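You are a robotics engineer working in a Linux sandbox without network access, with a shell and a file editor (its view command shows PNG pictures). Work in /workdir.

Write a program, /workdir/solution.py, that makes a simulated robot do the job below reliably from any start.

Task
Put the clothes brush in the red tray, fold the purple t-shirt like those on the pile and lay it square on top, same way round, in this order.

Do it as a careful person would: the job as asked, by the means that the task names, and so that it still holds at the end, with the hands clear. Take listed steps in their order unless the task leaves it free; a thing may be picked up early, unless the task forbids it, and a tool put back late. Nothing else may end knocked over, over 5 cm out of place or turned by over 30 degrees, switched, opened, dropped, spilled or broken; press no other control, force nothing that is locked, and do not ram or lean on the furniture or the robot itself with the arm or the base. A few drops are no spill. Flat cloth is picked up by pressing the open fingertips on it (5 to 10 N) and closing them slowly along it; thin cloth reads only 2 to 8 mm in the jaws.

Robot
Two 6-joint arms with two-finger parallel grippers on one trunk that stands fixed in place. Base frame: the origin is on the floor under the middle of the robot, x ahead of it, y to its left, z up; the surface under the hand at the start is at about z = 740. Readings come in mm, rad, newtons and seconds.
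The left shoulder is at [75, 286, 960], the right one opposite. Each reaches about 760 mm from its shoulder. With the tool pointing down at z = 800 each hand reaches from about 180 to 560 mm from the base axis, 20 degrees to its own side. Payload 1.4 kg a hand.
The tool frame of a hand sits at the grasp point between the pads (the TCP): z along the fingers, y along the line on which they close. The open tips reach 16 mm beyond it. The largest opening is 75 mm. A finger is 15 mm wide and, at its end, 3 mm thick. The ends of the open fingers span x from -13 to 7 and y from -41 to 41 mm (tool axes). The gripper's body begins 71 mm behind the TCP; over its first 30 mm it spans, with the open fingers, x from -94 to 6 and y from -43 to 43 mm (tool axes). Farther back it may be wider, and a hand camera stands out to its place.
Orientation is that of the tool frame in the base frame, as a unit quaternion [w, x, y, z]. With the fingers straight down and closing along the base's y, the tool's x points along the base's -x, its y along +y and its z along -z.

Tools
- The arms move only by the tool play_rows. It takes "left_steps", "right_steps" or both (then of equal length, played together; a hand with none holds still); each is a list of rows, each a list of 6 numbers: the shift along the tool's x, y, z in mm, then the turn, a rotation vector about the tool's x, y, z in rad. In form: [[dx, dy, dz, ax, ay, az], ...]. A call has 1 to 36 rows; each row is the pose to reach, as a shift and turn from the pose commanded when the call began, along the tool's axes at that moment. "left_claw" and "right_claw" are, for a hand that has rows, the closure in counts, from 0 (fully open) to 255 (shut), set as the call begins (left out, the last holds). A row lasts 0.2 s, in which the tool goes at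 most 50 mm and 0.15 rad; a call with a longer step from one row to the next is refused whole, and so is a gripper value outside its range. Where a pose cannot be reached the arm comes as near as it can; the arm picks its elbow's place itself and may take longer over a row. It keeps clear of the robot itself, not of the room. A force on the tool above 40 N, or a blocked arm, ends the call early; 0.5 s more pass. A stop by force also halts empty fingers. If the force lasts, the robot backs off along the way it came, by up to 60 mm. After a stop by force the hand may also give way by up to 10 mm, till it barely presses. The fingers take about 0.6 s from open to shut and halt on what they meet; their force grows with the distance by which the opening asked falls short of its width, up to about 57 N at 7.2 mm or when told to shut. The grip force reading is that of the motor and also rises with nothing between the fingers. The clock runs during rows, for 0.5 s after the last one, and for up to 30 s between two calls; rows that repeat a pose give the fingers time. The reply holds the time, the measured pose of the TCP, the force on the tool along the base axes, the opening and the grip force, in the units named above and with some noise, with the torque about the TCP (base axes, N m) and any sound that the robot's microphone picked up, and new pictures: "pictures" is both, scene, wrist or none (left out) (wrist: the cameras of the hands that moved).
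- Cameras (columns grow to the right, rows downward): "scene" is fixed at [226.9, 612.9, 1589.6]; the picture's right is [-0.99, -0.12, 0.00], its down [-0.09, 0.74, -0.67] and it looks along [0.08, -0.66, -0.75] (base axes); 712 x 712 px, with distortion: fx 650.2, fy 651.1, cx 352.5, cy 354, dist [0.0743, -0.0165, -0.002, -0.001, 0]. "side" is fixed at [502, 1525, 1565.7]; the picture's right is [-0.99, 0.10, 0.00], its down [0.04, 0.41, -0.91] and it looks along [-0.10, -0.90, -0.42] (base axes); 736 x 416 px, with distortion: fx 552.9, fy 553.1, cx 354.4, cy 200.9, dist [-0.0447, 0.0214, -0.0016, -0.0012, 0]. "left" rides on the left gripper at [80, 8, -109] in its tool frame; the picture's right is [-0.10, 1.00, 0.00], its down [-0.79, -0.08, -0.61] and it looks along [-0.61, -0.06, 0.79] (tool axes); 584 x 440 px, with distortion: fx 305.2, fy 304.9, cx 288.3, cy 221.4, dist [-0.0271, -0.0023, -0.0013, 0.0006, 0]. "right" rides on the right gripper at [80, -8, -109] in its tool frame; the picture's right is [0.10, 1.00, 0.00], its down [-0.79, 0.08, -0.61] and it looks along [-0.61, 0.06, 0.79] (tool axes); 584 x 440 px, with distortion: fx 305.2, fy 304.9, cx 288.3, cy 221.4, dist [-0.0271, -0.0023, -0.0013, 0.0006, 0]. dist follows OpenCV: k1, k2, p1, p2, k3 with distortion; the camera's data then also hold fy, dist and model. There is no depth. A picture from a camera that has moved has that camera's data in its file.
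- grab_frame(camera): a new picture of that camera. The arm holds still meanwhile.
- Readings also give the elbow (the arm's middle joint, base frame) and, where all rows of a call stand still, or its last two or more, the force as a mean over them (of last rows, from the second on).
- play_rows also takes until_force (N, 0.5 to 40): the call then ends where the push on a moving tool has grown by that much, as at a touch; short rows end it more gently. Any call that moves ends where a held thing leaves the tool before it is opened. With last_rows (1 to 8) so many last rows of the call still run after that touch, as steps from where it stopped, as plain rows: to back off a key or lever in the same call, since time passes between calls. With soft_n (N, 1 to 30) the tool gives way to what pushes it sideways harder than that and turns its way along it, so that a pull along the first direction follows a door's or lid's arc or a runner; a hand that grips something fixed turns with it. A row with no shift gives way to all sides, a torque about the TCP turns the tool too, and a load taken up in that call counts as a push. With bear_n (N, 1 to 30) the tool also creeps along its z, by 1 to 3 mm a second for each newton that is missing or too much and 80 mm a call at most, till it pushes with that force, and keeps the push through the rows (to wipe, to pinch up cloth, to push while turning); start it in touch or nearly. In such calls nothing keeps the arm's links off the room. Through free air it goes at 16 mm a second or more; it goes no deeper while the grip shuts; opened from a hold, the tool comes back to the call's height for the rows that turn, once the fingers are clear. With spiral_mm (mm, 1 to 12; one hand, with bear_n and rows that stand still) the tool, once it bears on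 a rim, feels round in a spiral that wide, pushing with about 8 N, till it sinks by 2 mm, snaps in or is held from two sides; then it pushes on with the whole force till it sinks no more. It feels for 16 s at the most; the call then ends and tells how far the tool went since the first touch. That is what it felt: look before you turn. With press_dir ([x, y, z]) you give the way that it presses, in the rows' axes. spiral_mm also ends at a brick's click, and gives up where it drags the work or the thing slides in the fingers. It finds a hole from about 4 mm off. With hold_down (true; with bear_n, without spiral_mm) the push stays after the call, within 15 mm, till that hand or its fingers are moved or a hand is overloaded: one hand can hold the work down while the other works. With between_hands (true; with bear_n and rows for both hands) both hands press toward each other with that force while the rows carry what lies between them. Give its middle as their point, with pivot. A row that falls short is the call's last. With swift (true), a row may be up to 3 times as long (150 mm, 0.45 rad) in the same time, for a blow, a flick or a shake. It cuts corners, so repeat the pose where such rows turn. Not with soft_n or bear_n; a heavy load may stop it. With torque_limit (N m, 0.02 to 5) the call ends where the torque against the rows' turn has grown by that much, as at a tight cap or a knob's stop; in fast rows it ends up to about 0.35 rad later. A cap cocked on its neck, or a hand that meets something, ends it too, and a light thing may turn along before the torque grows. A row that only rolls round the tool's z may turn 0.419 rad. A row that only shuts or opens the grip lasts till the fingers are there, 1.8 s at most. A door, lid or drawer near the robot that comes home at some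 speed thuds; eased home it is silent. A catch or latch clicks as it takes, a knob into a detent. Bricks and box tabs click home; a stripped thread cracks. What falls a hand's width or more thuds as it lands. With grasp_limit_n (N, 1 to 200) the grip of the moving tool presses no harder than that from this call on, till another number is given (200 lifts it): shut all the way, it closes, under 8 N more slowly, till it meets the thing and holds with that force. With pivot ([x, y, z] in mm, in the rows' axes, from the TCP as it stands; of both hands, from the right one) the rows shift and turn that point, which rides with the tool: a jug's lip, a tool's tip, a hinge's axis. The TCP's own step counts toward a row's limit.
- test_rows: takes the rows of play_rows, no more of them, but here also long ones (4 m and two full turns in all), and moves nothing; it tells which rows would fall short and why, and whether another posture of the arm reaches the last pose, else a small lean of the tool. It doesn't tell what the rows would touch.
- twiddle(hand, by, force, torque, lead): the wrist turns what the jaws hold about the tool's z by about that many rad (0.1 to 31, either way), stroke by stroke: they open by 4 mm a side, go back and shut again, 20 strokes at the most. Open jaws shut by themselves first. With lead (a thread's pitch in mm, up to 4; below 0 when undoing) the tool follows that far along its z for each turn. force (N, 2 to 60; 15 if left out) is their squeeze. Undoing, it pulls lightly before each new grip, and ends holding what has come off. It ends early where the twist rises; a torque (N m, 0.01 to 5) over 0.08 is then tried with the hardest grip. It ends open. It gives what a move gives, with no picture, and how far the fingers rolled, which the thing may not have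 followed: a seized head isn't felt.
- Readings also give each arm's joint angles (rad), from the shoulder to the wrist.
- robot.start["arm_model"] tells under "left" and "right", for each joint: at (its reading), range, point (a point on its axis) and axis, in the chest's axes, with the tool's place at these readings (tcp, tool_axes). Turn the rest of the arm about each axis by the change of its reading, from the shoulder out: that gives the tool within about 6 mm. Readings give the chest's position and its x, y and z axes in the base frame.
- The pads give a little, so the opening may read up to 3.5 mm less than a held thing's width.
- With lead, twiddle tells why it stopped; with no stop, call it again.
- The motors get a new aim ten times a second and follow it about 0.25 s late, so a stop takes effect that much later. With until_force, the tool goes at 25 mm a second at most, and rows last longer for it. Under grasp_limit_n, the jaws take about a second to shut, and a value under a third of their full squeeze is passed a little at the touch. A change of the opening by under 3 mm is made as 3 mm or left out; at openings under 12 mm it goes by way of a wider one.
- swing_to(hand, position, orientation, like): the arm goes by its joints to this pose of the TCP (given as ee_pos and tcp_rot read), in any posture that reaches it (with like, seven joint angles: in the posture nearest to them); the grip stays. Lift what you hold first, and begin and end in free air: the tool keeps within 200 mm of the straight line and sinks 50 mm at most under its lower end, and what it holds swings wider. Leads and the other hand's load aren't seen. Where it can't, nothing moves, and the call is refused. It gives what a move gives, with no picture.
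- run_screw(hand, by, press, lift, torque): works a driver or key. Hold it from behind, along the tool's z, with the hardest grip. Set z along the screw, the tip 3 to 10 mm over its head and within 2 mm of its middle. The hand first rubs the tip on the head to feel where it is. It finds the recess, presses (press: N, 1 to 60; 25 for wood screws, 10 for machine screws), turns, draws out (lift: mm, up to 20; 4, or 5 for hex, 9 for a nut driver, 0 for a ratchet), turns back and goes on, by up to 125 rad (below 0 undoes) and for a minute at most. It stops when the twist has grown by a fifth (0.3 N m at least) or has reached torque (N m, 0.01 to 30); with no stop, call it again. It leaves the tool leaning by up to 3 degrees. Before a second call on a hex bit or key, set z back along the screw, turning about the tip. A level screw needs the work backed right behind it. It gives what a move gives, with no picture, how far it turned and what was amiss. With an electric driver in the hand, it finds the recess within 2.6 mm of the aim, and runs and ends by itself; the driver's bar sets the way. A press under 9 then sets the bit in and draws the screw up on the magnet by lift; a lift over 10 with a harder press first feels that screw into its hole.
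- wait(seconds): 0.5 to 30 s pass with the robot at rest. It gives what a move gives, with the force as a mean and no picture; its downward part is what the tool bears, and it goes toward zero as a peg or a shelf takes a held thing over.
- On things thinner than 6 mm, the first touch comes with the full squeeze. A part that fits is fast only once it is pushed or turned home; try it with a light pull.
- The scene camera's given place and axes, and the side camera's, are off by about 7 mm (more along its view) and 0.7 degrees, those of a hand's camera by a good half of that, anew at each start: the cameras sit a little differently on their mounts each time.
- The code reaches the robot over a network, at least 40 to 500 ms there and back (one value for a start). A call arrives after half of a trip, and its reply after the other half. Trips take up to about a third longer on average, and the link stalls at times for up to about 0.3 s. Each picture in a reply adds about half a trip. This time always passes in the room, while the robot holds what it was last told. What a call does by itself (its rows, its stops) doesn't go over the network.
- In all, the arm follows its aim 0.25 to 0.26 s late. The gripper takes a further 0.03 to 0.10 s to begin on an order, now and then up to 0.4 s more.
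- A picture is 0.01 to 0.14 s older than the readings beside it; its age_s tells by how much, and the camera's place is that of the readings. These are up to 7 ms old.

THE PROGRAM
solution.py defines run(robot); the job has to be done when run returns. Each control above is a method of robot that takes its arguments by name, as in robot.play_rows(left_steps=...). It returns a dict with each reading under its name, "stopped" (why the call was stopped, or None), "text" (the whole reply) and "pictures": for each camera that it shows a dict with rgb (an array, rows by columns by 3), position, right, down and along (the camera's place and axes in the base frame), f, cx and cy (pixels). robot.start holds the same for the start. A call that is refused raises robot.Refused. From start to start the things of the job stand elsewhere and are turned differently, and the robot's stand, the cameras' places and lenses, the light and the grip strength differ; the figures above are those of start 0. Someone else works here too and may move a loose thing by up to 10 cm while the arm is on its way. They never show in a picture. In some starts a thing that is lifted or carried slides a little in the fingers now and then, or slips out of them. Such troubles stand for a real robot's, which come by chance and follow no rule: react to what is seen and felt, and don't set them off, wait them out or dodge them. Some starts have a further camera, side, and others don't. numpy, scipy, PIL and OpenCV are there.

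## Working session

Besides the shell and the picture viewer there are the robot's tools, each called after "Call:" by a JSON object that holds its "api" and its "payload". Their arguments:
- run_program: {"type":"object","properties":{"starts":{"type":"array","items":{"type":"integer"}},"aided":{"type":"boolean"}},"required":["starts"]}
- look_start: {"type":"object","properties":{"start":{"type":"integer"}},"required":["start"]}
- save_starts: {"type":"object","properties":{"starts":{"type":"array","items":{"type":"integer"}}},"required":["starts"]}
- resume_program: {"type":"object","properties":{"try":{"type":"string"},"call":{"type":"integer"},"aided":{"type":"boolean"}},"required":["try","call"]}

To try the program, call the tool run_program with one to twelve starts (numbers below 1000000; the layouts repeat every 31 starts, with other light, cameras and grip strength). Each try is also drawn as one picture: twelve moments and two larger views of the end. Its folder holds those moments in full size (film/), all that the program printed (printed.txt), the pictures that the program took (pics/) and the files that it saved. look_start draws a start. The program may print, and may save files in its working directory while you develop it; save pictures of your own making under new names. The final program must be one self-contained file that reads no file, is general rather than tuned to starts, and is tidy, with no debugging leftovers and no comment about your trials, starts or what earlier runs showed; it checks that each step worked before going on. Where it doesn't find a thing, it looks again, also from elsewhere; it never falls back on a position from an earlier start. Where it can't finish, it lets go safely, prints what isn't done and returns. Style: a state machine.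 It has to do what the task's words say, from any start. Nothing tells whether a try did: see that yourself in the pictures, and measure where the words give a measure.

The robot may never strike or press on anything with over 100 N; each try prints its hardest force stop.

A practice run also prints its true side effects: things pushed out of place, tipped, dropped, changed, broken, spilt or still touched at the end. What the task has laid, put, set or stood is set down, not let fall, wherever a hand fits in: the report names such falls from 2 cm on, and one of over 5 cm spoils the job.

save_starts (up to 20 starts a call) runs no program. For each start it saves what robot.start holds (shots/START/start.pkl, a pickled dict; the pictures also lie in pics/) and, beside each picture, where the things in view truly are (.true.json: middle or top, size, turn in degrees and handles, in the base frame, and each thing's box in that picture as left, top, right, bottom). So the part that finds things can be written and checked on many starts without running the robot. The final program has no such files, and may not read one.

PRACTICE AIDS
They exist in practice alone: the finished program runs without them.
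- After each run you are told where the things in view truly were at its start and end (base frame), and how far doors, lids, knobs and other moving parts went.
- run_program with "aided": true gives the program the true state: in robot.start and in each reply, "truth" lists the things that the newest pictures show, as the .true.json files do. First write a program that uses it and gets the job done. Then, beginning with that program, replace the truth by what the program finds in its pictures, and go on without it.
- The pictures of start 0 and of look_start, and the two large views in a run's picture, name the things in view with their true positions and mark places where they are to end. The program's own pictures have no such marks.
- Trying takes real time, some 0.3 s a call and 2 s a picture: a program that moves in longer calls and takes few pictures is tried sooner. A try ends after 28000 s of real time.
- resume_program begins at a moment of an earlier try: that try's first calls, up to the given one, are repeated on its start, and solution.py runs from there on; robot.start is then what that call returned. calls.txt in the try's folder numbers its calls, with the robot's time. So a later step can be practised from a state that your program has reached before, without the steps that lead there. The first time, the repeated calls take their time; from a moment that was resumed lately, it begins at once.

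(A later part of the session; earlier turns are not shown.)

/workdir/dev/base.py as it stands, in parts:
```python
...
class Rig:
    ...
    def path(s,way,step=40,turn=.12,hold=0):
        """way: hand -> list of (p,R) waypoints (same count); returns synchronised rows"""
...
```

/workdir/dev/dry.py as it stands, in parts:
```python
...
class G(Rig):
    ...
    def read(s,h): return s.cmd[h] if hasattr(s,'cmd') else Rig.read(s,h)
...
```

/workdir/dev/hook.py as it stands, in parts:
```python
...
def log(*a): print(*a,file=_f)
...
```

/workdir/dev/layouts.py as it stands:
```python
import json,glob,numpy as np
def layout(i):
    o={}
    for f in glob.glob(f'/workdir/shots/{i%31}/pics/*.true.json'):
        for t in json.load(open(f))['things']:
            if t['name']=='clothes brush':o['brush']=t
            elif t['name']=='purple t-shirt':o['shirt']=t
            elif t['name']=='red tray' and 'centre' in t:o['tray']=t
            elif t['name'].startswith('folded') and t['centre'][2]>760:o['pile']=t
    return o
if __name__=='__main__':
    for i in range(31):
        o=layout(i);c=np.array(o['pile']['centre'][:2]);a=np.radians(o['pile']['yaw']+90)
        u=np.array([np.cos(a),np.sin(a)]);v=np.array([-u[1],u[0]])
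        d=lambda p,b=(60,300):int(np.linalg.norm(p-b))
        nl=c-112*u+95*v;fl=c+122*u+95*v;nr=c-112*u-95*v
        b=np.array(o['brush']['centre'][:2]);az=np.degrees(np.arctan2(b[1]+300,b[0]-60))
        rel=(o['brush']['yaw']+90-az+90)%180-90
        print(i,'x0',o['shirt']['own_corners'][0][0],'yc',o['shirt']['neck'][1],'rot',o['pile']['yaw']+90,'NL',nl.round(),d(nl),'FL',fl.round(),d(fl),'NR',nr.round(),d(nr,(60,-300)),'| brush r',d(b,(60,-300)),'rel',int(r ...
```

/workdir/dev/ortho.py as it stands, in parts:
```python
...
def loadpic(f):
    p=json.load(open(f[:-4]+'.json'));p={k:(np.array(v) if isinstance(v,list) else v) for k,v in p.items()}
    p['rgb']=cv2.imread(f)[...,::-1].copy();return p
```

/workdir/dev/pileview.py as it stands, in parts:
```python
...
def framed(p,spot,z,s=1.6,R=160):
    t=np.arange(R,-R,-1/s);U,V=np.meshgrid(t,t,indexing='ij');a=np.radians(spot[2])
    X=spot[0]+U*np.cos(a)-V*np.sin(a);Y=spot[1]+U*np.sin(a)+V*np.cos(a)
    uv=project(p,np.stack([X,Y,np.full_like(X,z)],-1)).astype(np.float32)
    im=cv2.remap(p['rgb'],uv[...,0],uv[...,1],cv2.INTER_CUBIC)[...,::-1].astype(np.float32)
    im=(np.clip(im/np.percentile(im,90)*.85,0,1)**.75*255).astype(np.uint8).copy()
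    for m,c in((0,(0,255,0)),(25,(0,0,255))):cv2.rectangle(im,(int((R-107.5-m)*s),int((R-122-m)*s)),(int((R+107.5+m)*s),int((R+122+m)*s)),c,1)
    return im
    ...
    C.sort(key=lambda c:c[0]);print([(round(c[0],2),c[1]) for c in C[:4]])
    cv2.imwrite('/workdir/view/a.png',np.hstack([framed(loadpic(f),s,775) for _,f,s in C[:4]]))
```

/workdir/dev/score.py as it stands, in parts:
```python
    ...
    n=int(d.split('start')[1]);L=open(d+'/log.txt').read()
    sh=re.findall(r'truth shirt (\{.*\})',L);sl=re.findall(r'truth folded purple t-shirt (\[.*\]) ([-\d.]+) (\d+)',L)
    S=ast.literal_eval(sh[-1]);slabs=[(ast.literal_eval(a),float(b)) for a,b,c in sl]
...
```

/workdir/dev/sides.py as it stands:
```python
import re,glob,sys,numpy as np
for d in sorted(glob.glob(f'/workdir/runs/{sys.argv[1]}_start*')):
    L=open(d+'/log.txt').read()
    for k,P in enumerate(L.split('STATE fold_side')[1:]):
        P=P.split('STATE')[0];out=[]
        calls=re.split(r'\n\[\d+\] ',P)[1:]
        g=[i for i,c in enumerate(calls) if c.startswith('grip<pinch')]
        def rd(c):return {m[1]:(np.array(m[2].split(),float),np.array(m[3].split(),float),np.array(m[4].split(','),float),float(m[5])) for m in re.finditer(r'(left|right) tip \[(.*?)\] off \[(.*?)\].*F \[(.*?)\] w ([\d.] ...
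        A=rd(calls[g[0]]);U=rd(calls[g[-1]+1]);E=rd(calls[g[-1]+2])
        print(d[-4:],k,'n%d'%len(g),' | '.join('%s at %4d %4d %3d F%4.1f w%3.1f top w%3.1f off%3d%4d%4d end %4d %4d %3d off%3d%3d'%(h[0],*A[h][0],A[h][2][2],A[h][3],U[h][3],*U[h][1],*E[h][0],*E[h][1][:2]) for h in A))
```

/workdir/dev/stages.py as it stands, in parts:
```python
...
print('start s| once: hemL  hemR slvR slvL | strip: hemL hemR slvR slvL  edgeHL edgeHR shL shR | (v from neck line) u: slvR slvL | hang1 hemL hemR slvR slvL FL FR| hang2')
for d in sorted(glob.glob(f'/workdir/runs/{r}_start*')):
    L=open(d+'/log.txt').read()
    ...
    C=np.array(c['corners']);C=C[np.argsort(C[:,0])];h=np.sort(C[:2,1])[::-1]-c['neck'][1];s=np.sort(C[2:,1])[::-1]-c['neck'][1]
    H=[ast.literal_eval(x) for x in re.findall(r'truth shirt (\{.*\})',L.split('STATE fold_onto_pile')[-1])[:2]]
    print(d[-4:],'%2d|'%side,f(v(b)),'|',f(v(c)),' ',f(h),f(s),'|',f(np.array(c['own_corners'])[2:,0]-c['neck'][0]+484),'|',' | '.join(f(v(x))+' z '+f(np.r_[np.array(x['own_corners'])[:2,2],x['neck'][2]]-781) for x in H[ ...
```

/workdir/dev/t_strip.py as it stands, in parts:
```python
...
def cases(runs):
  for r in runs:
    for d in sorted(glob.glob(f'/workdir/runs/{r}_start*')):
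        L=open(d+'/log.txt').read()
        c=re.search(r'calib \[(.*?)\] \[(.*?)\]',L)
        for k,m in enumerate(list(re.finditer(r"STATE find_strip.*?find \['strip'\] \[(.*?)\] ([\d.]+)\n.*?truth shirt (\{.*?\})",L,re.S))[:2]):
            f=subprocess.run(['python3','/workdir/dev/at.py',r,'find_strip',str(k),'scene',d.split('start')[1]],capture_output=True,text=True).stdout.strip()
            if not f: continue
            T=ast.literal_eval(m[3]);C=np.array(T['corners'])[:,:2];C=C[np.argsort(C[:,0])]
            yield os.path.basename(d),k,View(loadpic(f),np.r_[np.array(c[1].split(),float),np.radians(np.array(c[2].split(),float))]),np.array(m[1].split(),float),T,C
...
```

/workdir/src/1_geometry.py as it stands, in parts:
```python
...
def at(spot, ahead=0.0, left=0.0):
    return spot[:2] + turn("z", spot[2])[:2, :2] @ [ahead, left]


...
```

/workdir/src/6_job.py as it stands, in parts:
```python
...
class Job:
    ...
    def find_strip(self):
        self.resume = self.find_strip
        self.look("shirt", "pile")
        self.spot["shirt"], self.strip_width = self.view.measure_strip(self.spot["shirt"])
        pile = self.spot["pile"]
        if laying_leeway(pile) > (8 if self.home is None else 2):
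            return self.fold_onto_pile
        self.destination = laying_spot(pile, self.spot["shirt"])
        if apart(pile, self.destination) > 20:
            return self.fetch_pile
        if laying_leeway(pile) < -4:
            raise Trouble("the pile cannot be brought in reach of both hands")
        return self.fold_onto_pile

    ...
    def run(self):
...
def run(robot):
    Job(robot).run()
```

Call:
{"api": "run_program", "payload": {"starts": [2039,2040,2041,2042,2043,2044,2045,2046,2047,2048,2049,2050], "aided": true}}

```text
start 2039: the program ran to its end; ended at 210 s after 117 calls; force stops 0; side effects: none; picture: runs/025_start2039/film.png
truly, at the start (base frame, mm): clothes brush middle [668.0, -212.0, 757.0], turned 177.0 degrees; red tray top [365.0, 445.0, 744.0], turned -90.0 degrees; purple t-shirt middle [494.0, 110.0, 742.0], its own corners (two of the hem, then the upper outer ends) [[234.0, 292.0, 742.0], [234.0, -72.0, 743.0], [621.0, -165.0, 743.0], [621.0, 384.0, 743.0]], the middle of its top edge [718.0, 110.0, 742.0], 100% lying open; folded purple t-shirt middle [378.0, -277.0, 771.0], turned -99.0 degrees; folded purple t-shirt middle [376.0, -280.0, 750.0], turned -101.0 degrees; red tray middle [365.0, 445.0, 754.0], turned -90.0 degrees
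truly, at the end (base frame, mm): clothes brush middle [363.0, 431.0, 761.0], turned 89.0 degrees; red tray top [365.0, 445.0, 744.0], turned -90.0 degrees; purple t-shirt middle [360.0, -258.0, 794.0], its own corners (two of the hem, then the upper outer ends) [[508.0, -235.0, 784.0], [467.0, -322.0, 789.0], [405.0, -258.0, 789.0], [414.0, -302.0, 799.0]], the middle of its top edge [468.0, -291.0, 794.0], 27% lying open; red tray middle [365.0, 445.0, 754.0], turned -90.0 degrees; folded purple t-shirt middle [373.0, -261.0, 771.0], turned -101.0 degrees; folded purple t-shirt middle [374.0, -240.0, 750.0], turned -96.0 degrees
Not done: shirt folded and laid square on the pile
t 209.7

start 2040: the program ran to its end; ended at 234 s after 123 calls; force stops 0; side effects: none; picture: runs/025_start2040/film.png
truly, at the start (base frame, mm): clothes brush middle [741.0, -464.0, 757.0], turned 170.0 degrees; red tray top [315.0, 295.0, 744.0], turned -90.0 degrees; purple t-shirt middle [444.0, -40.0, 742.0], its own corners (two of the hem, then the upper outer ends) [[184.0, 142.0, 742.0], [184.0, -222.0, 743.0], [571.0, -315.0, 743.0], [571.0, 234.0, 743.0]], the middle of its top edge [668.0, -40.0, 742.0], 100% lying open; folded purple t-shirt middle [350.0, -478.0, 771.0], turned -116.0 degrees; folded purple t-shirt middle [349.0, -469.0, 750.0], turned -119.0 degrees; red tray middle [315.0, 295.0, 754.0], turned -90.0 degrees
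truly, at the end (base frame, mm): clothes brush middle [316.0, 295.0, 761.0], turned -91.0 degrees; red tray top [315.0, 295.0, 744.0], turned -90.0 degrees; purple t-shirt middle [341.0, -462.0, 792.0], its own corners (two of the hem, then the upper outer ends) [[500.0, -449.0, 798.0], [420.0, -604.0, 785.0], [388.0, -468.0, 792.0], [383.0, -484.0, 787.0]], the middle of its top edge [437.0, -522.0, 788.0], 31% lying open; folded purple t-shirt middle [361.0, -464.0, 771.0], turned -117.0 degrees; folded purple t-shirt middle [357.0, -462.0, 750.0], turned -119.0 degrees; red tray middle [315.0, 295.0, 754.0], turned -90.0 degrees
Done.
t 234.1

start 2041: the program ran to its end; ended at 252 s after 132 calls; force stops 3, the hardest at 40 N; side effects: none; picture: runs/025_start2041/film.png
truly, at the start (base frame, mm): clothes brush middle [693.0, -445.0, 757.0], turned 32.0 degrees; red tray top [315.0, 295.0, 744.0], turned -90.0 degrees; purple t-shirt middle [444.0, -40.0, 742.0], its own corners (two of the hem, then the upper outer ends) [[184.0, 142.0, 742.0], [184.0, -222.0, 743.0], [571.0, -315.0, 743.0], [571.0, 234.0, 743.0]], the middle of its top edge [668.0, -40.0, 742.0], 100% lying open; folded purple t-shirt middle [324.0, -458.0, 771.0], turned -86.0 degrees; folded purple t-shirt middle [324.0, -452.0, 750.0], turned -89.0 degrees; red tray middle [315.0, 295.0, 754.0], turned -90.0 degrees
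truly, at the end (base frame, mm): clothes brush middle [317.0, 297.0, 761.0], turned 91.0 degrees; red tray top [315.0, 295.0, 744.0], turned -90.0 degrees; purple t-shirt middle [318.0, -460.0, 791.0], its own corners (two of the hem, then the upper outer ends) [[439.0, -359.0, 786.0], [417.0, -596.0, 742.0], [345.0, -447.0, 795.0], [393.0, -450.0, 788.0]], the middle of its top edge [436.0, -456.0, 783.0], 32% lying open; folded purple t-shirt middle [340.0, -456.0, 771.0], turned -91.0 degrees; folded purple t-shirt middle [337.0, -459.0, 750.0], turned -94.0 degrees; red tray middle [315.0, 295.0, 754.0], turned -90.0 degrees
return_pile: the move was stopped: stopped in row 12 (right hand): the force on the tool passed its limit at 40 N (the readings are from after the stop); the commanded pose is now the measured one
return_pile: the move was stopped: stopped in row 7 (right hand): the force on the tool passed its limit at 40 N (the readings are from after the stop); the commanded pose is now the measured one
return_pile: the move was stopped: stopped in row 10 (right hand): the force on the tool passed its limit at 40 N (the readings are from after the stop); the commanded pose is now the measured one
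Done.
t 251.5

start 2042: the program ran to its end; ended at 200 s after 110 calls; force stops 0; side effects: none; picture: runs/025_start2042/film.png
truly, at the start (base frame, mm): clothes brush middle [686.0, -221.0, 757.0], turned -138.0 degrees; red tray top [315.0, 445.0, 744.0], turned -90.0 degrees; purple t-shirt middle [444.0, 110.0, 742.0], its own corners (two of the hem, then the upper outer ends) [[184.0, 292.0, 742.0], [184.0, -72.0, 743.0], [571.0, -165.0, 743.0], [571.0, 384.0, 743.0]], the middle of its top edge [668.0, 110.0, 742.0], 100% lying open; folded purple t-shirt middle [368.0, -321.0, 771.0], turned -92.0 degrees; folded purple t-shirt middle [365.0, -320.0, 750.0], turned -95.0 degrees; red tray middle [315.0, 445.0, 754.0], turned -90.0 degrees
truly, at the end (base frame, mm): clothes brush middle [312.0, 434.0, 761.0], turned -90.0 degrees; red tray top [315.0, 445.0, 744.0], turned -90.0 degrees; purple t-shirt middle [353.0, -315.0, 795.0], its own corners (two of the hem, then the upper outer ends) [[487.0, -199.0, 761.0], [464.0, -372.0, 790.0], [387.0, -368.0, 794.0], [393.0, -338.0, 796.0]], the middle of its top edge [463.0, -326.0, 788.0], 29% lying open; red tray middle [315.0, 445.0, 754.0], turned -90.0 degrees; folded purple t-shirt middle [371.0, -312.0, 771.0], turned -95.0 degrees; folded purple t-shirt middle [368.0, -313.0, 750.0], turned -96.0 degrees
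Not done: shirt folded and laid square on the pile
t 200.1

start 2043: the program ran to its end; ended at 219 s after 112 calls; force stops 0; side effects: none; picture: runs/025_start2043/film.png
truly, at the start (base frame, mm): clothes brush middle [631.0, -391.0, 757.0], turned 55.0 degrees; red tray top [315.0, 345.0, 744.0], turned -90.0 degrees; purple t-shirt middle [444.0, 10.0, 742.0], its own corners (two of the hem, then the upper outer ends) [[184.0, 192.0, 742.0], [184.0, -172.0, 743.0], [571.0, -265.0, 743.0], [571.0, 284.0, 743.0]], the middle of its top edge [668.0, 10.0, 742.0], 100% lying open; folded purple t-shirt middle [310.0, -350.0, 771.0], turned -91.0 degrees; folded purple t-shirt middle [307.0, -348.0, 750.0], turned -93.0 degrees; red tray middle [315.0, 345.0, 754.0], turned -90.0 degrees
truly, at the end (base frame, mm): clothes brush middle [312.0, 348.0, 761.0], turned 87.0 degrees; red tray top [315.0, 345.0, 744.0], turned -90.0 degrees; purple t-shirt middle [309.0, -342.0, 793.0], its own corners (two of the hem, then the upper outer ends) [[435.0, -233.0, 778.0], [425.0, -430.0, 787.0], [351.0, -356.0, 789.0], [378.0, -330.0, 787.0]], the middle of its top edge [420.0, -353.0, 785.0], 30% lying open; red tray middle [315.0, 345.0, 754.0], turned -90.0 degrees; folded purple t-shirt middle [323.0, -339.0, 771.0], turned -93.0 degrees; folded purple t-shirt middle [319.0, -344.0, 750.0], turned -96.0 degrees
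Done.
t 218.2

start 2044: the program ran to its end; ended at 234 s after 127 calls; force stops 2, the hardest at 40 N; side effects: none; picture: runs/025_start2044/film.png
truly, at the start (base frame, mm): clothes brush middle [582.0, -345.0, 757.0], turned -12.0 degrees; red tray top [315.0, 345.0, 744.0], turned -90.0 degrees; purple t-shirt middle [444.0, 10.0, 742.0], its own corners (two of the hem, then the upper outer ends) [[184.0, 192.0, 742.0], [184.0, -172.0, 743.0], [571.0, -265.0, 743.0], [571.0, 284.0, 743.0]], the middle of its top edge [668.0, 10.0, 742.0], 100% lying open; folded purple t-shirt middle [324.0, -419.0, 771.0], turned -82.0 degrees; folded purple t-shirt middle [324.0, -411.0, 750.0], turned -85.0 degrees; red tray middle [315.0, 345.0, 754.0], turned -90.0 degrees
truly, at the end (base frame, mm): clothes brush middle [315.0, 341.0, 761.0], turned -84.0 degrees; red tray top [315.0, 345.0, 744.0], turned -90.0 degrees; purple t-shirt middle [337.0, -410.0, 793.0], its own corners (two of the hem, then the upper outer ends) [[446.0, -288.0, 786.0], [480.0, -481.0, 792.0], [376.0, -392.0, 793.0], [398.0, -407.0, 787.0]], the middle of its top edge [449.0, -389.0, 788.0], 30% lying open; folded purple t-shirt middle [350.0, -408.0, 771.0], turned -81.0 degrees; folded purple t-shirt middle [351.0, -402.0, 750.0], turned -83.0 degrees; red tray middle [315.0, 345.0, 754.0], turned -90.0 degrees
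return_pile: the move was stopped: stopped in row 13 (right hand): the force on the tool passed its limit at 40 N (the readings are from after the stop); the commanded pose is now the measured one
return_pile: the move was stopped: stopped in row 10 (right hand): the force on the tool passed its limit at 40 N (the readings are from after the stop); the commanded pose is now the measured one
Done.
t 234.2

start 2045: the program ran to its end; ended at 259 s after 135 calls; force stops 2, the hardest at 40 N; side effects: none; picture: runs/025_start2045/film.png
truly, at the start (base frame, mm): clothes brush middle [662.0, -455.0, 757.0], turned -54.0 degrees; red tray top [315.0, 245.0, 744.0], turned -90.0 degrees; purple t-shirt middle [444.0, -90.0, 742.0], its own corners (two of the hem, then the upper outer ends) [[184.0, 92.0, 742.0], [184.0, -272.0, 743.0], [571.0, -365.0, 743.0], [571.0, 184.0, 743.0]], the middle of its top edge [668.0, -90.0, 742.0], 100% lying open; folded purple t-shirt middle [411.0, -516.0, 771.0], turned -74.0 degrees; folded purple t-shirt middle [410.0, -507.0, 750.0], turned -77.0 degrees; red tray middle [315.0, 245.0, 754.0], turned -90.0 degrees
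truly, at the end (base frame, mm): clothes brush middle [309.0, 246.0, 761.0], turned -93.0 degrees; red tray top [315.0, 245.0, 744.0], turned -90.0 degrees; purple t-shirt middle [393.0, -508.0, 790.0], its own corners (two of the hem, then the upper outer ends) [[506.0, -395.0, 795.0], [527.0, -583.0, 784.0], [441.0, -478.0, 792.0], [470.0, -471.0, 787.0]], the middle of its top edge [507.0, -510.0, 789.0], 30% lying open; folded purple t-shirt middle [413.0, -484.0, 771.0], turned -84.0 degrees; folded purple t-shirt middle [414.0, -483.0, 750.0], turned -85.0 degrees; red tray middle [315.0, 245.0, 754.0], turned -90.0 degrees
pass_brush: the brush has been moved
return_pile: the move was stopped: stopped in row 20 (right hand): the force on the tool passed its limit at 40 N (the readings are from after the stop); the commanded pose is now the measured one
return_pile: the move was stopped: stopped in row 10 (right hand): the force on the tool passed its limit at 40 N (the readings are from after the stop); the commanded pose is now the measured one
Done.
t 259.3

start 2046: the program ran to its end; ended at 233 s after 116 calls; force stops 0; side effects: none; picture: runs/025_start2046/film.png
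truly, at the start (base frame, mm): clothes brush middle [711.0, -438.0, 757.0], turned -27.0 degrees; red tray top [315.0, 295.0, 744.0], turned -90.0 degrees; purple t-shirt middle [444.0, -40.0, 742.0], its own corners (two of the hem, then the upper outer ends) [[184.0, 142.0, 742.0], [184.0, -222.0, 743.0], [571.0, -315.0, 743.0], [571.0, 234.0, 743.0]], the middle of its top edge [668.0, -40.0, 742.0], 100% lying open; folded purple t-shirt middle [428.0, -477.0, 771.0], turned -96.0 degrees; folded purple t-shirt middle [425.0, -478.0, 750.0], turned -99.0 degrees; red tray middle [315.0, 295.0, 754.0], turned -90.0 degrees
truly, at the end (base frame, mm): clothes brush middle [317.0, 296.0, 761.0], turned -90.0 degrees; red tray top [315.0, 295.0, 744.0], turned -90.0 degrees; purple t-shirt middle [409.0, -476.0, 790.0], its own corners (two of the hem, then the upper outer ends) [[554.0, -408.0, 787.0], [534.0, -584.0, 783.0], [455.0, -476.0, 790.0], [455.0, -476.0, 787.0]], the middle of its top edge [515.0, -508.0, 788.0], 32% lying open; red tray middle [315.0, 295.0, 754.0], turned -90.0 degrees; folded purple t-shirt middle [432.0, -464.0, 771.0], turned -97.0 degrees; folded purple t-shirt middle [431.0, -475.0, 750.0], turned -98.0 degrees
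Done.
t 232.6

start 2047: the program ran to its end; ended at 217 s after 109 calls; force stops 0; side effects: none; picture: runs/025_start2047/film.png
truly, at the start (base frame, mm): clothes brush middle [625.0, -345.0, 757.0], turned 123.0 degrees; red tray top [315.0, 445.0, 744.0], turned -90.0 degrees; purple t-shirt middle [444.0, 110.0, 742.0], its own corners (two of the hem, then the upper outer ends) [[184.0, 292.0, 742.0], [184.0, -72.0, 743.0], [571.0, -165.0, 743.0], [571.0, 384.0, 743.0]], the middle of its top edge [668.0, 110.0, 742.0], 100% lying open; folded purple t-shirt middle [356.0, -301.0, 771.0], turned -107.0 degrees; folded purple t-shirt middle [355.0, -299.0, 750.0], turned -109.0 degrees; red tray middle [315.0, 445.0, 754.0], turned -90.0 degrees
truly, at the end (base frame, mm): clothes brush middle [311.0, 446.0, 761.0], turned 95.0 degrees; red tray top [315.0, 445.0, 744.0], turned -90.0 degrees; purple t-shirt middle [344.0, -272.0, 793.0], its own corners (two of the hem, then the upper outer ends) [[505.0, -221.0, 794.0], [442.0, -386.0, 802.0], [387.0, -268.0, 787.0], [389.0, -314.0, 788.0]], the middle of its top edge [451.0, -307.0, 788.0], 29% lying open; red tray middle [315.0, 445.0, 754.0], turned -90.0 degrees; folded purple t-shirt middle [359.0, -286.0, 771.0], turned -108.0 degrees; folded purple t-shirt middle [357.0, -285.0, 750.0], turned -110.0 degrees
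Done.
t 216.6

start 2048: the program ran to its end; ended at 217 s after 108 calls; force stops 0; side effects: none; picture: runs/025_start2048/film.png
truly, at the start (base frame, mm): clothes brush middle [612.0, -432.0, 757.0], turned -29.0 degrees; red tray top [315.0, 295.0, 744.0], turned -90.0 degrees; purple t-shirt middle [444.0, -40.0, 742.0], its own corners (two of the hem, then the upper outer ends) [[184.0, 142.0, 742.0], [184.0, -222.0, 743.0], [571.0, -315.0, 743.0], [571.0, 234.0, 743.0]], the middle of its top edge [668.0, -40.0, 742.0], 100% lying open; folded purple t-shirt middle [348.0, -462.0, 771.0], turned -90.0 degrees; folded purple t-shirt middle [345.0, -459.0, 750.0], turned -92.0 degrees; red tray middle [315.0, 295.0, 754.0], turned -90.0 degrees
truly, at the end (base frame, mm): clothes brush middle [317.0, 291.0, 761.0], turned -88.0 degrees; red tray top [315.0, 295.0, 744.0], turned -90.0 degrees; purple t-shirt middle [334.0, -455.0, 793.0], its own corners (two of the hem, then the upper outer ends) [[469.0, -370.0, 785.0], [458.0, -524.0, 796.0], [384.0, -432.0, 796.0], [385.0, -474.0, 787.0]], the middle of its top edge [447.0, -470.0, 790.0], 29% lying open; folded purple t-shirt middle [355.0, -452.0, 771.0], turned -90.0 degrees; folded purple t-shirt middle [350.0, -456.0, 750.0], turned -93.0 degrees; red tray middle [315.0, 295.0, 754.0], turned -90.0 degrees
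Done.
t 216.5

start 2049: the program ran to its end; ended at 202 s after 108 calls; force stops 0; side effects: none; picture: runs/025_start2049/film.png
truly, at the start (base frame, mm): clothes brush middle [574.0, -418.0, 757.0], turned 133.0 degrees; red tray top [315.0, 295.0, 744.0], turned -90.0 degrees; purple t-shirt middle [444.0, -40.0, 742.0], its own corners (two of the hem, then the upper outer ends) [[184.0, 142.0, 742.0], [184.0, -222.0, 743.0], [571.0, -315.0, 743.0], [571.0, 234.0, 743.0]], the middle of its top edge [668.0, -40.0, 742.0], 100% lying open; folded purple t-shirt middle [342.0, -473.0, 771.0], turned -92.0 degrees; folded purple t-shirt middle [339.0, -471.0, 750.0], turned -94.0 degrees; red tray middle [315.0, 295.0, 754.0], turned -90.0 degrees
truly, at the end (base frame, mm): clothes brush middle [319.0, 291.0, 761.0], turned 91.0 degrees; red tray top [315.0, 295.0, 744.0], turned -90.0 degrees; purple t-shirt middle [331.0, -461.0, 794.0], its own corners (two of the hem, then the upper outer ends) [[468.0, -379.0, 790.0], [454.0, -542.0, 789.0], [373.0, -443.0, 792.0], [380.0, -474.0, 786.0]], the middle of its top edge [444.0, -470.0, 792.0], 30% lying open; folded purple t-shirt middle [349.0, -461.0, 771.0], turned -93.0 degrees; folded purple t-shirt middle [346.0, -467.0, 750.0], turned -95.0 degrees; red tray middle [315.0, 295.0, 754.0], turned -90.0 degrees
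Done.
t 202.1

start 2050: the program ran to its end; ended at 211 s after 110 calls; force stops 0; side effects: none; picture: runs/025_start2050/film.png
truly, at the start (base frame, mm): clothes brush middle [733.0, -397.0, 757.0], turned 52.0 degrees; red tray top [315.0, 295.0, 744.0], turned -90.0 degrees; purple t-shirt middle [444.0, -40.0, 742.0], its own corners (two of the hem, then the upper outer ends) [[184.0, 142.0, 742.0], [184.0, -222.0, 743.0], [571.0, -315.0, 743.0], [571.0, 234.0, 743.0]], the middle of its top edge [668.0, -40.0, 742.0], 100% lying open; folded purple t-shirt middle [336.0, -460.0, 771.0], turned -90.0 degrees; folded purple t-shirt middle [333.0, -457.0, 750.0], turned -93.0 degrees; red tray middle [315.0, 295.0, 754.0], turned -90.0 degrees
truly, at the end (base frame, mm): clothes brush middle [318.0, 292.0, 761.0], turned 90.0 degrees; red tray top [315.0, 295.0, 744.0], turned -90.0 degrees; purple t-shirt middle [316.0, -462.0, 790.0], its own corners (two of the hem, then the upper outer ends) [[444.0, -335.0, 742.0], [439.0, -572.0, 795.0], [356.0, -444.0, 791.0], [364.0, -478.0, 787.0]], the middle of its top edge [429.0, -470.0, 789.0], 31% lying open; folded purple t-shirt middle [340.0, -461.0, 771.0], turned -95.0 degrees; folded purple t-shirt middle [337.0, -463.0, 750.0], turned -96.0 degrees; red tray middle [315.0, 295.0, 754.0], turned -90.0 degrees
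Not done: shirt folded and laid square on the pile
t 210.5
```

```bash
cd /workdir; python3 dev/score.py 025; python3 dev/stages.py 025; python3 dev/sides.py 025 | cut -c1-200; cat dev/at.py dev/zoom.py; grep -h calib runs/025_*/log.txt | grep ^calib | cut -c1-330 | sed 's/array//g'
```

```text
start   NL           NR           FL           FR          | hemL         hemR        | neck        top | pile off, bottom off | variant
 2039 -104,  99,16 -134, -88,15  120,  91,10   76,-112,13 |  127,  51, 3  103, -41, 8 |   98, -11,13 33 | 16 -2° 40 | {} 
 2040 -122,  97,20 -122,-111,24  105, 117, 5  103,-121,-15 |  117,  76,17  116, -97, 4 |   94, -17, 7 37 | 17 -1° 10 | {} 
 2041 -131,  84,23 -123,-108,16   86, 118, 7   79,-149,-37 |   97,  98, 5   79,-138,-39 |   95,   1, 2 35 | 16 -5° 14 | {} TROUBLES 3
 2042 -118,  83,20 -111,-119,13  111, 134,-14   86,-105,33 |  105, 122,-20   97, -51, 9 |   92,  -5, 7 44 |  9 -3°  7 | {} 
 2043 -112,  95,26 -128,-106,10  106, 111,-3   99,-115, 0 |  106, 111,-3  106, -85, 6 |   97,  -8, 4 42 | 17 -2° 12 | {} 
 2044 -120,  94,27 -116, -97,22  104, 120,-1  108,-113, 8 |  113, 103, 5  116, -92,11 |  100,   3, 7 40 | 28  1° 28 | {} TROUBLES 2
 2045 -133,  69,19 -133,-114, 1   91,  98,16   96,-123,-14 |  101,  78,14  103,-110, 3 |   90, -35, 8 38 | 32 -10° 24 | {} TROUBLES 3
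 2046 -120,  95,24 -133,-112,11  105, 107, 0  104,-124,-25 |  114,  70, 6  115,-106, 2 |   87, -33, 7 38 | 13 -1°  6 | {} 
 2047 -125,  95,26 -130, -85,12  111, 117,-6  102, -90,20 |  118, 106,13  109, -69,21 |   93,   8, 7 37 | 15 -1° 14 | {} 
 2048 -117,  98,30 -130, -92,20  105, 112, 3   75,-116,20 |  114,  82, 4  103, -72,15 |   92, -18, 9 37 | 12  0°  5 | {} 
 2049 -122,  94,15 -118,-102,27  103, 116,-4   97,-113, 7 |  114,  88, 9  109, -75, 8 |   95,  -4,11 37 | 13 -1°  8 | {} 
 2050 -133,  83,25 -126,-110,12   97, 138,-31  103,-111,12 |   92, 134,-39  108,-101,14 |   89,  -1, 8 36 |  4 -5°  7 | {} 
start s| once: hemL  hemR slvR slvL | strip: hemL hemR slvR slvL  edgeHL edgeHR shL shR | (v from neck line) u: slvR slvL | hang1 hemL hemR slvR slvL FL FR| hang2
2039 -1|  157  -16   48  270 |   17  -32   59  -47     90  -97   81  -92 |  384  392 |   51  -32   16  -30 z  -12    3   28
2040  1|   28 -166 -272  -15 |   47  -39   63  -20    109  -95  111  -87 |  386  379 |   79  -66   16    7 z    6    6   51
2041  1|   15 -171 -275  -50 |   40  -19   55  -57    106  -81   95  -90 |  394  375 |   76 -100    7  -12 z    8   11   37
2042 -1|  149   -8    4  262 |   46  -21   -9  -38     90  -98   59  -99 |  382  375 |  133  -21  -42   -6 z  -12   12   47
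2043  1|   20 -169 -273  -46 |   25  -47   39  -47     91  -93  101 -109 |  395  382 |  101  -67  -18    8 z    1   11   46
2044  1|   19 -174 -274  -75 |   46  -53   47  -67    106 -107   94  -58 |  387  386 |   80  -80    9  -23 z    4    2   46
2045  1|   26 -149 -270  -30 |   41  -14   59  -43    109  -81  111  -84 |  386  397 |   95  -69   30   27 z    3    4   42
2046  1|   26 -165 -273  -40 |   58  -35   66  -35    114  -90  112  -56 |  386  378 |   89  -61   16   22 z    6    6   50
2047 -1|  156   -4   51  271 |   17  -53   53  -65     84 -109   59 -101 |  382  389 |   84  -69   15  -31 z   -3   -4   38
2048  1|    8 -172 -275  -46 |   37  -29   55  -52    104  -94  100  -91 |  393  383 |   87  -51   36  -10 z   -1    2   43
2049  1|   20 -164 -272  -49 |   35  -32   50  -46    102  -98  103  -92 |  396  387 |   81  -65   20  -15 z   -4   -1   35
2050  1|   38 -163 -272  -48 |   57  -41   42  -66    105  -96   54  -90 |  396  370 |  121  -83   12  -19 z    3    3   45
2039 0 n1 r at  631   26 749 F 4.1 w2.6 top w2.6 off -3   0  -5 end  629  -84 750 off  0  7 | l at  212   32 737 F 7.6 w3.0 top w3.0 off  1   0  -4 end  214  -81 748 off  1  0
2039 1 n1 l at  627   98 749 F 4.9 w3.6 top w3.6 off -7   1 -14 end  628  105 755 off  1-10 | r at  211   83 736 F 3.5 w3.3 top w3.3 off  6   0  -5 end  215  107 747 off  4  0
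2040 0 n1 l at  629   52 742 F 1.9 w3.5 top w3.5 off -5   4 -14 end  626  127 747 off -1 -4 | r at  213   48 748 F 8.5 w3.8 top w3.8 off  1  -1  -6 end  214  123 752 off  1  1
2040 1 n1 r at  625  -49 742 F 3.0 w3.0 top w2.7 off -4   0  -8 end  622  -64 745 off -2  6 | l at  208  -39 741 F 6.5 w3.2 top w3.2 off  0   1  -2 end  211  -60 748 off  1  0
2041 0 n1 l at  625   53 745 F 4.3 w3.2 top w3.2 off -5   1 -14 end  624  126 749 off  0 -5 | r at  210   46 746 F 9.3 w3.2 top w3.2 off  3  -1  -4 end  213  121 751 off  3  0
2041 1 n1 r at  631  -49 746 F 2.0 w3.2 top w3.2 off  0  -2  -5 end  627  -63 750 off  0  8 | l at  210  -44 744 F 9.3 w3.2 top w3.2 off  1   1  -3 end  213  -61 749 off  1  0
2042 0 n1 r at  622   10 737 F 1.9 w1.6 top w1.6 off -3  -2 -13 end  623  -88 743 off -2  3 | l at  208   20 744 F11.9 w2.9 top w2.9 off -1   2  -3 end  212  -81 752 off  1  0
2042 1 n1 l at  622   88 752 F 5.3 w3.4 top w3.4 off -6   5 -14 end  623   97 757 off  5-13 | r at  207   78 748 F 9.1 w4.0 top w3.8 off  1  -3  -5 end  212  100 750 off  4  0
2043 0 n1 l at  629  100 747 F 4.4 w3.5 top w3.1 off -3   2  -7 end  626  124 752 off  1 -7 | r at  209   93 748 F 9.1 w3.5 top w3.5 off  1   0  -5 end  211  122 753 off  2  0
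2043 1 n1 r at  622  -54 741 F 2.8 w2.7 top w2.7 off -3  -2 -11 end  621  -70 747 off -1  6 | l at  208  -51 750 F10.2 w3.1 top w3.1 off  1   2  -4 end  209  -65 753 off  1  1
2044 0 n1 l at  630  101 742 F 2.3 w3.6 top w3.5 off -4   2 -14 end  627  127 747 off -2 -4 | r at  213   95 747 F 7.4 w3.4 top w3.4 off  0  -1  -4 end  215  122 753 off  2  0
2044 1 n1 r at  633  -49 748 F 3.4 w2.8 top w2.6 off -5  -1 -11 end  630  -68 751 off  0  9 | l at  215  -51 740 F 6.3 w3.2 top w3.1 off  1   1  -3 end  216  -67 749 off  2  0
2045 0 n1 l at  626   -2 753 F 4.1 w3.4 top w3.4 off -4   0 -15 end  625  121 753 off  2-11 | r at  207   -9 745 F11.1 w3.6 top w3.6 off  1  -2  -2 end  211  121 751 off  3  0
2045 1 n1 r at  622  -58 746 F 3.4 w3.4 top w3.4 off -2  -4 -16 end  619  -67 750 off  0  7 | l at  206  -38 744 F 8.1 w3.4 top w3.1 off  0   0  -3 end  208  -62 751 off  0  2
2046 0 n1 l at  624   51 742 F 2.1 w3.5 top w3.5 off -3   4 -11 end  624  126 746 off -2 -5 | r at  211   47 747 F 9.7 w3.5 top w3.5 off  3  -2  -4 end  212  122 751 off  2  0
2046 1 n1 r at  624  -51 742 F 2.2 w3.5 top w3.5 off -3  -3 -15 end  622  -66 747 off -2  6 | l at  208  -45 738 F 5.8 w3.8 top w3.5 off  0   0   0 end  210  -61 747 off  1  1
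2047 0 n1 r at  625   27 748 F 4.0 w2.7 top w2.7 off -4  -1 -14 end  624  -84 748 off  0  7 | l at  208   31 744 F12.0 w3.0 top w3.0 off  2   0  -3 end  212  -82 749 off  3  0
2047 1 n1 l at  622   90 743 F 4.3 w3.5 top w3.2 off -5   6 -12 end  620  102 748 off -1 -7 | r at  207   65 740 F 5.6 w4.9 top w4.9 off  2   0  -2 end  209   99 748 off  1  0
2048 0 n1 l at  628   46 745 F 3.0 w3.9 top w3.9 off -5   2 -12 end  626  125 747 off -1 -6 | r at  213   48 745 F 8.4 w3.5 top w3.5 off  1  -1  -6 end  214  121 750 off  2  0
2048 1 n1 r at  630  -47 747 F 4.3 w3.5 top w3.5 off -4   0  -4 end  628  -62 750 off  0  8 | l at  212  -41 741 F 7.0 w3.5 top w3.2 off  1  -1  -3 end  215  -60 749 off  2  0
2049 0 n1 l at  630   47 745 F 1.3 w3.1 top w3.1 off -3   3 -12 end  628  125 748 off  0 -6 | r at  213   45 744 F 8.3 w3.1 top w3.1 off  2   0  -5 end  215  122 749 off  3  0
2049 1 n1 r at  630  -56 746 F 4.3 w2.7 top w2.7 off  0   0  -8 end  626  -65 751 off  0  8 | l at  212  -38 741 F 6.0 w3.1 top w3.1 off  2  -1  -4 end  214  -62 748 off  3  1
2050 0 n1 l at  626   47 746 F 3.3 w3.4 top w3.4 off -3   0  -7 end  626  122 750 off  0 -9 | r at  210   43 747 F 9.9 w3.4 top w3.4 off  4   0  -4 end  213  123 754 off  4  1
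2050 1 n1 r at  628  -52 745 F 3.2 w2.9 top w2.9 off -3  -2  -7 end  626  -65 749 off  0  6 | l at  211  -39 742 F 5.7 w3.1 top w2.9 off  1   0  -3 end  213  -62 747 off  3  0
"""at.py run state k cam starts...: the first picture of that camera in the k-th (from 0) visit of a state; cam+n skips n"""
import sys,re,glob,json
r,state,k,cam=sys.argv[1:5];skip=int(cam.split('+')[1]) if '+' in cam else 0;cam=cam.split('+')[0]
for s in sys.argv[5:]:
    d=f'/workdir/runs/{r}_start{s}';ts=[float(t) for t in re.findall(r'STATE %s ([\d.]+)'%state,open(d+'/log.txt').read())]
    if len(ts)<=max(int(k),-int(k)-1):continue
    T=[float(l.split()[1]) for l in open(d+'/calls.txt') if 'grab_frame' in l];P=[f for f in sorted(glob.glob(d+'/pics/*.png')) if '/000_' not in f]
    F=[f for t,f in zip(T,P) if t>=ts[int(k)] and f.endswith(cam+'.png')]
    if len(F)>skip:print(F[skip])
"""zoom.py out cols size radius x,y,z|pile files: crops round a world point, enlarged"""
import sys,os,re,ast;sys.path.insert(0,'/workdir/dev')
from ortho import *
out,cols,S,R=sys.argv[1],int(sys.argv[2]),int(sys.argv[3]),float(sys.argv[4]);ims=[]
for f in sys.argv[6:]:
    p=loadpic(f);w=sys.argv[5]
    if w=='home':
        from layouts import layout
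        P=np.r_[layout(int(f.split('start')[1].split('/')[0]))['pile']['centre'][:2],785.]
    else:P=np.array(w.split(','),float)
    c=project(p,P);r=R*p['f']/((P-p['position'])@p['along']);k=S/(2*r)
    im=cv2.warpAffine(p['rgb'],np.array([[k,0,S/2-k*c[0]],[0,k,S*.4-k*c[1]]]),(S,int(S*.8)),flags=cv2.INTER_CUBIC)[...,::-1].astype(np.float32)
    im=(np.clip(im/max(np.percentile(im,90),1)*.85,0,1)**.75*255).astype(np.uint8).copy()
    cv2.putText(im,f.split('/')[-3]+' '+os.path.basename(f)[:-4],(3,14),0,.45,(0,0,255),1);ims.append(im)
while len(ims)%cols:ims.append(ims[0]*0)
cv2.imwrite(out,np.vstack([np.hstack(ims[i:i+cols]) for i in range(0,len(ims),cols)]))
calib [ 0.1 -3.6  4.5] [-0.6  0.1 -0.1] {'left': ([-0.6,  6.7, -4. ]), 'right': ([  0.6,  -4.5, -10. ])} {'left': ([ 3.6, -0.9, -0.6]), 'right': ([ 3.7, -2.1, -1.1])}
calib [ 2.1 -0.5 -0.9] [ 0.  -0.1  0.2] {'left': ([-0.4,  0.5, -3.7]), 'right': ([-0.2, -0.4,  1.4])} {'left': ([-0.2, -0.3,  0.7]), 'right': ([-2.6, -1.4, -2.2])}
calib [ 0.8 -3.8  2.5] [-0.3  0.1  0.2] {'left': ([-0.2,  1.4, -0.8]), 'right': ([ 0. , -0.5,  1.2])} {'left': ([ 0.4,  1.3, -0.5]), 'right': ([-1.4, -0. ,  3.7])}
calib [-0.3  1.1  5. ] [-0.3 -0.1  0.1] {'left': ([ 2.1, -1.8,  0.9]), 'right': ([-2. ,  1.5,  2.9])} {'left': ([ 2.5,  0.5, -0.4]), 'right': ([-4.2, -1.3, -0.8])}
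calib [-3.6  4.3  3.1] [-0.1  0.3 -0.3] {'left': ([ 1.2, -3.4,  3. ]), 'right': ([-0.3,  2.1,  1. ])} {'left': ([-0.4,  2.6,  3.7]), 'right': ([-2.3, -1.6,  0.8])}
calib [ 3.6 -1.9 -3.5] [ 0.1 -0.2  0.4] {'left': ([-2.6,  1.7, -3.5]), 'right': ([ 1.6, -1.2,  2.8])} {'left': ([-0.4, -0.6, -5.8]), 'right': ([-1. ,  0.5, -2.2])}
calib [-4.9  2.  -2.9] [ 0.7  0.6 -0.1] {'left': ([ 2.5,  2.2, -2.6]), 'right': ([-1.2, -2.9,  1.9])} {'left': ([2.9, 1.3, 3.7]), 'right': ([-1.2, -0.2,  2.8])}
calib [ 5.3 -0.7 -0.6] [-0.1 -0.5  0.2] {'left': ([-2.1, -0.7, -3.2]), 'right': ([ 0.8,  0.9, -0.5])} {'left': ([-0.6, -1.2, -0. ]), 'right': ([-2. , -1.5, -0.8])}
calib [ 2.3  2.3 -0.5] [ 0.3 -0.3 -0.2] {'left': ([-3.7,  1.5,  0. ]), 'right': ([ 2.9, -2.2, -7.2])} {'left': ([-1.3,  1.3, -4.7]), 'right': ([ 2.5, -0.8, -2.8])}
calib [-2.7 -2.2  0.7] [-0.1  0.4 -0.2] {'left': ([-0.3,  2.8, -3.4]), 'right': ([ 1. , -2.1, -1.5])} {'left': ([ 0.8, -1.2, -1.4]), 'right': ([-0.1, -1.4, -0.4])}
calib [ 0.3  1.6 -0.6] [ 0.3 -0.  -0. ] {'left': ([-0.3,  0.9, -2.6]), 'right': ([ 0.2, -1.3, -0.8])} {'left': ([ 0.8, -0. , -1.3]), 'right': ([-0.2, -1.5,  0.3])}
calib [ 1.1 -0.2 -3.5] [ 0.5 -0.2  0.1] {'left': ([-0.4,  3. , -3. ]), 'right': ([ 0.1, -2.9,  1.2])} {'left': ([ 1.4, -0.4, -0.6]), 'right': ([-1. , -0.9,  1.3])}
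```

```bash
cd /workdir; cat > dev/top.py <<'E'
"""top.py run [starts]: the right hand's close-up of the stack, in the top slab's frame"""
import sys,re,ast;sys.path.insert(0,'/workdir/dev')
from pileview import *
import subprocess
r=sys.argv[1];S=sys.argv[2:] or sorted((d.split('start')[1] for d in glob.glob(f'/workdir/runs/{r}_start*')),key=int);ims=[]
for s in S:
    d=f'/workdir/runs/{r}_start{s}';F=subprocess.run(['python3','/workdir/dev/at.py',r,'fold_onto_pile','-1','right',s],capture_output=True,text=True).stdout.split()
    if not F:continue
    L=open(d+'/log.txt').read().split('STATE fold_onto_pile')[-1].split('STATE check_stack')[0]
    sl=[(ast.literal_eval(a),float(b)) for a,b in re.findall(r'truth folded purple t-shirt (\[.*\]) ([-\d.]+)',L)];sl=[x for x in sl if x[0][2]>760] or sl
    if not sl:
        sl=[([float(x) for x in m.split()],float(m.split()[2])) for m in re.findall(r"find \['pile'\] \[(.*?)\]",open(d+'/log.txt').read())]
    p=loadpic(F[0]);spot=np.r_[sl[-1][0][:2],sl[-1][1]]
    im=framed(p,spot,793,1.2,160);cv2.putText(im,s,(3,14),0,.5,(0,0,255),1);ims.append(im)
while len(ims)%4:ims.append(ims[0]*0)
cv2.imwrite('/workdir/view/a.png',np.vstack([np.hstack(ims[i:i+4]) for i in range(0,len(ims),4)]))
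E
python3 dev/top.py 025
```

```text
(no output)
```

View /workdir/view/a.png

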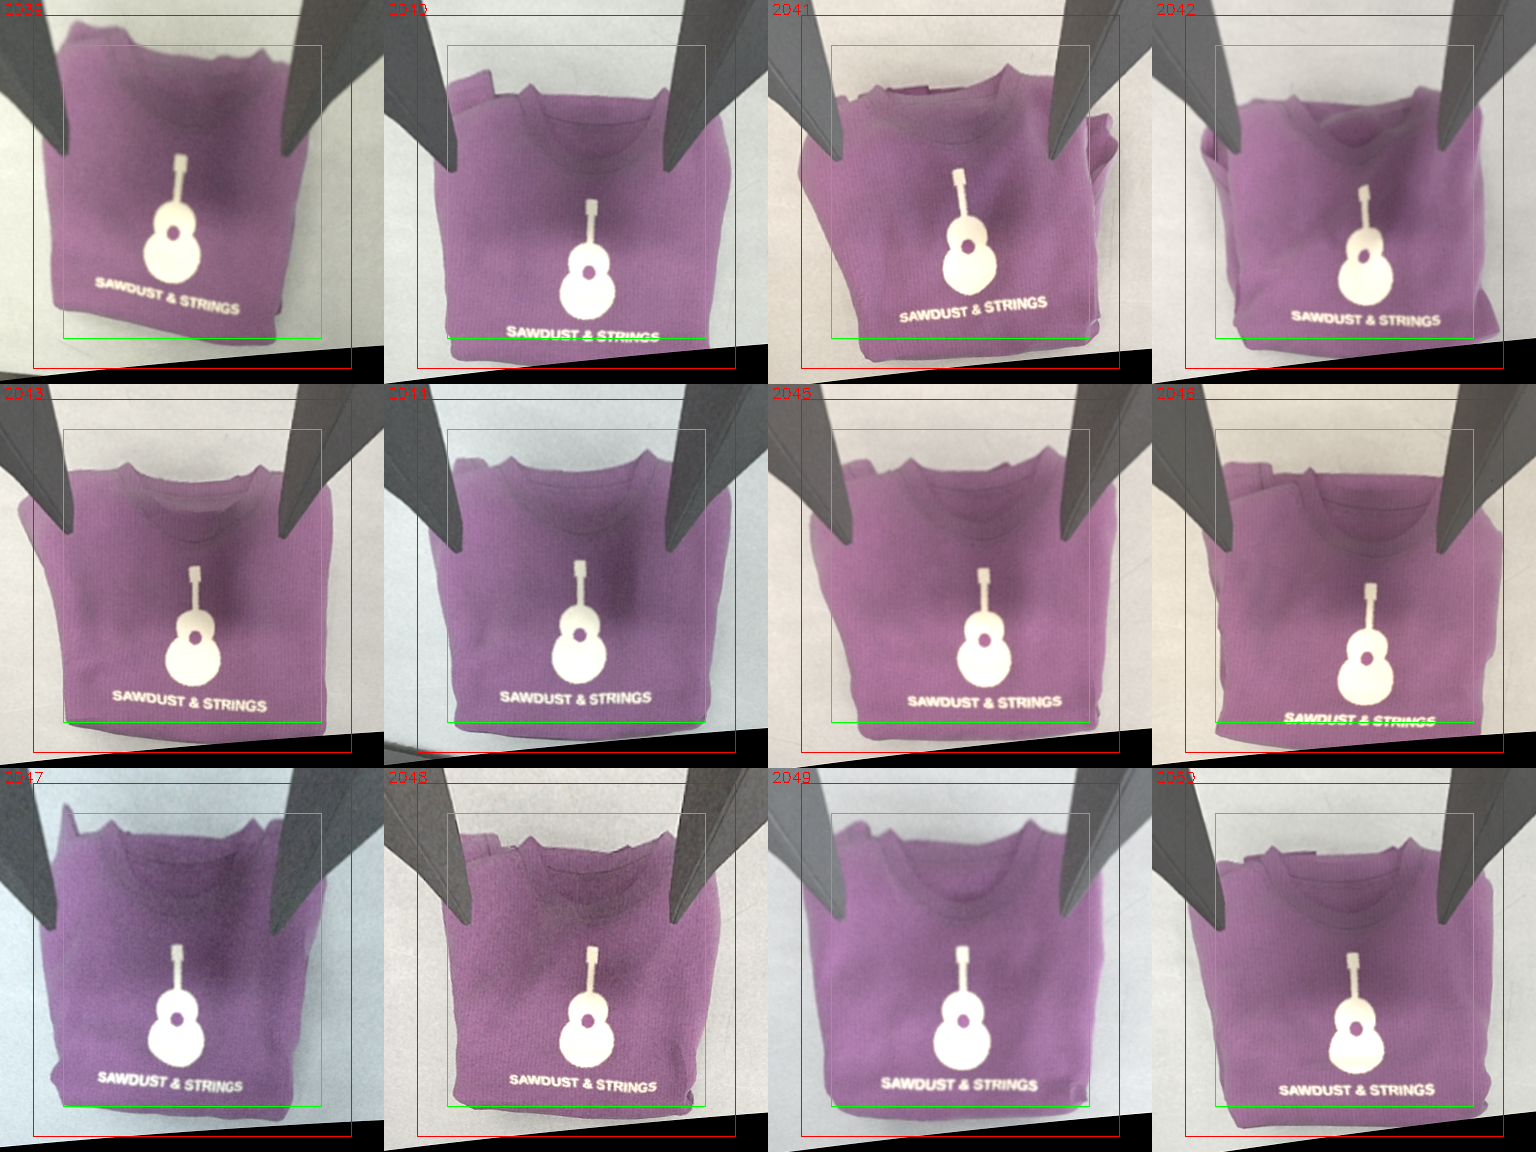

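```bash
cd /workdir; python3 dev/zoom.py view/a.png 4 390 190 470,-215,900 $(python3 dev/at.py 025 fold_onto_pile -1 scene+2 2039 2040 2041 2042 2043 2044 2045 2046 2047 2048 2049 2050)
```

```text
(no output)
```

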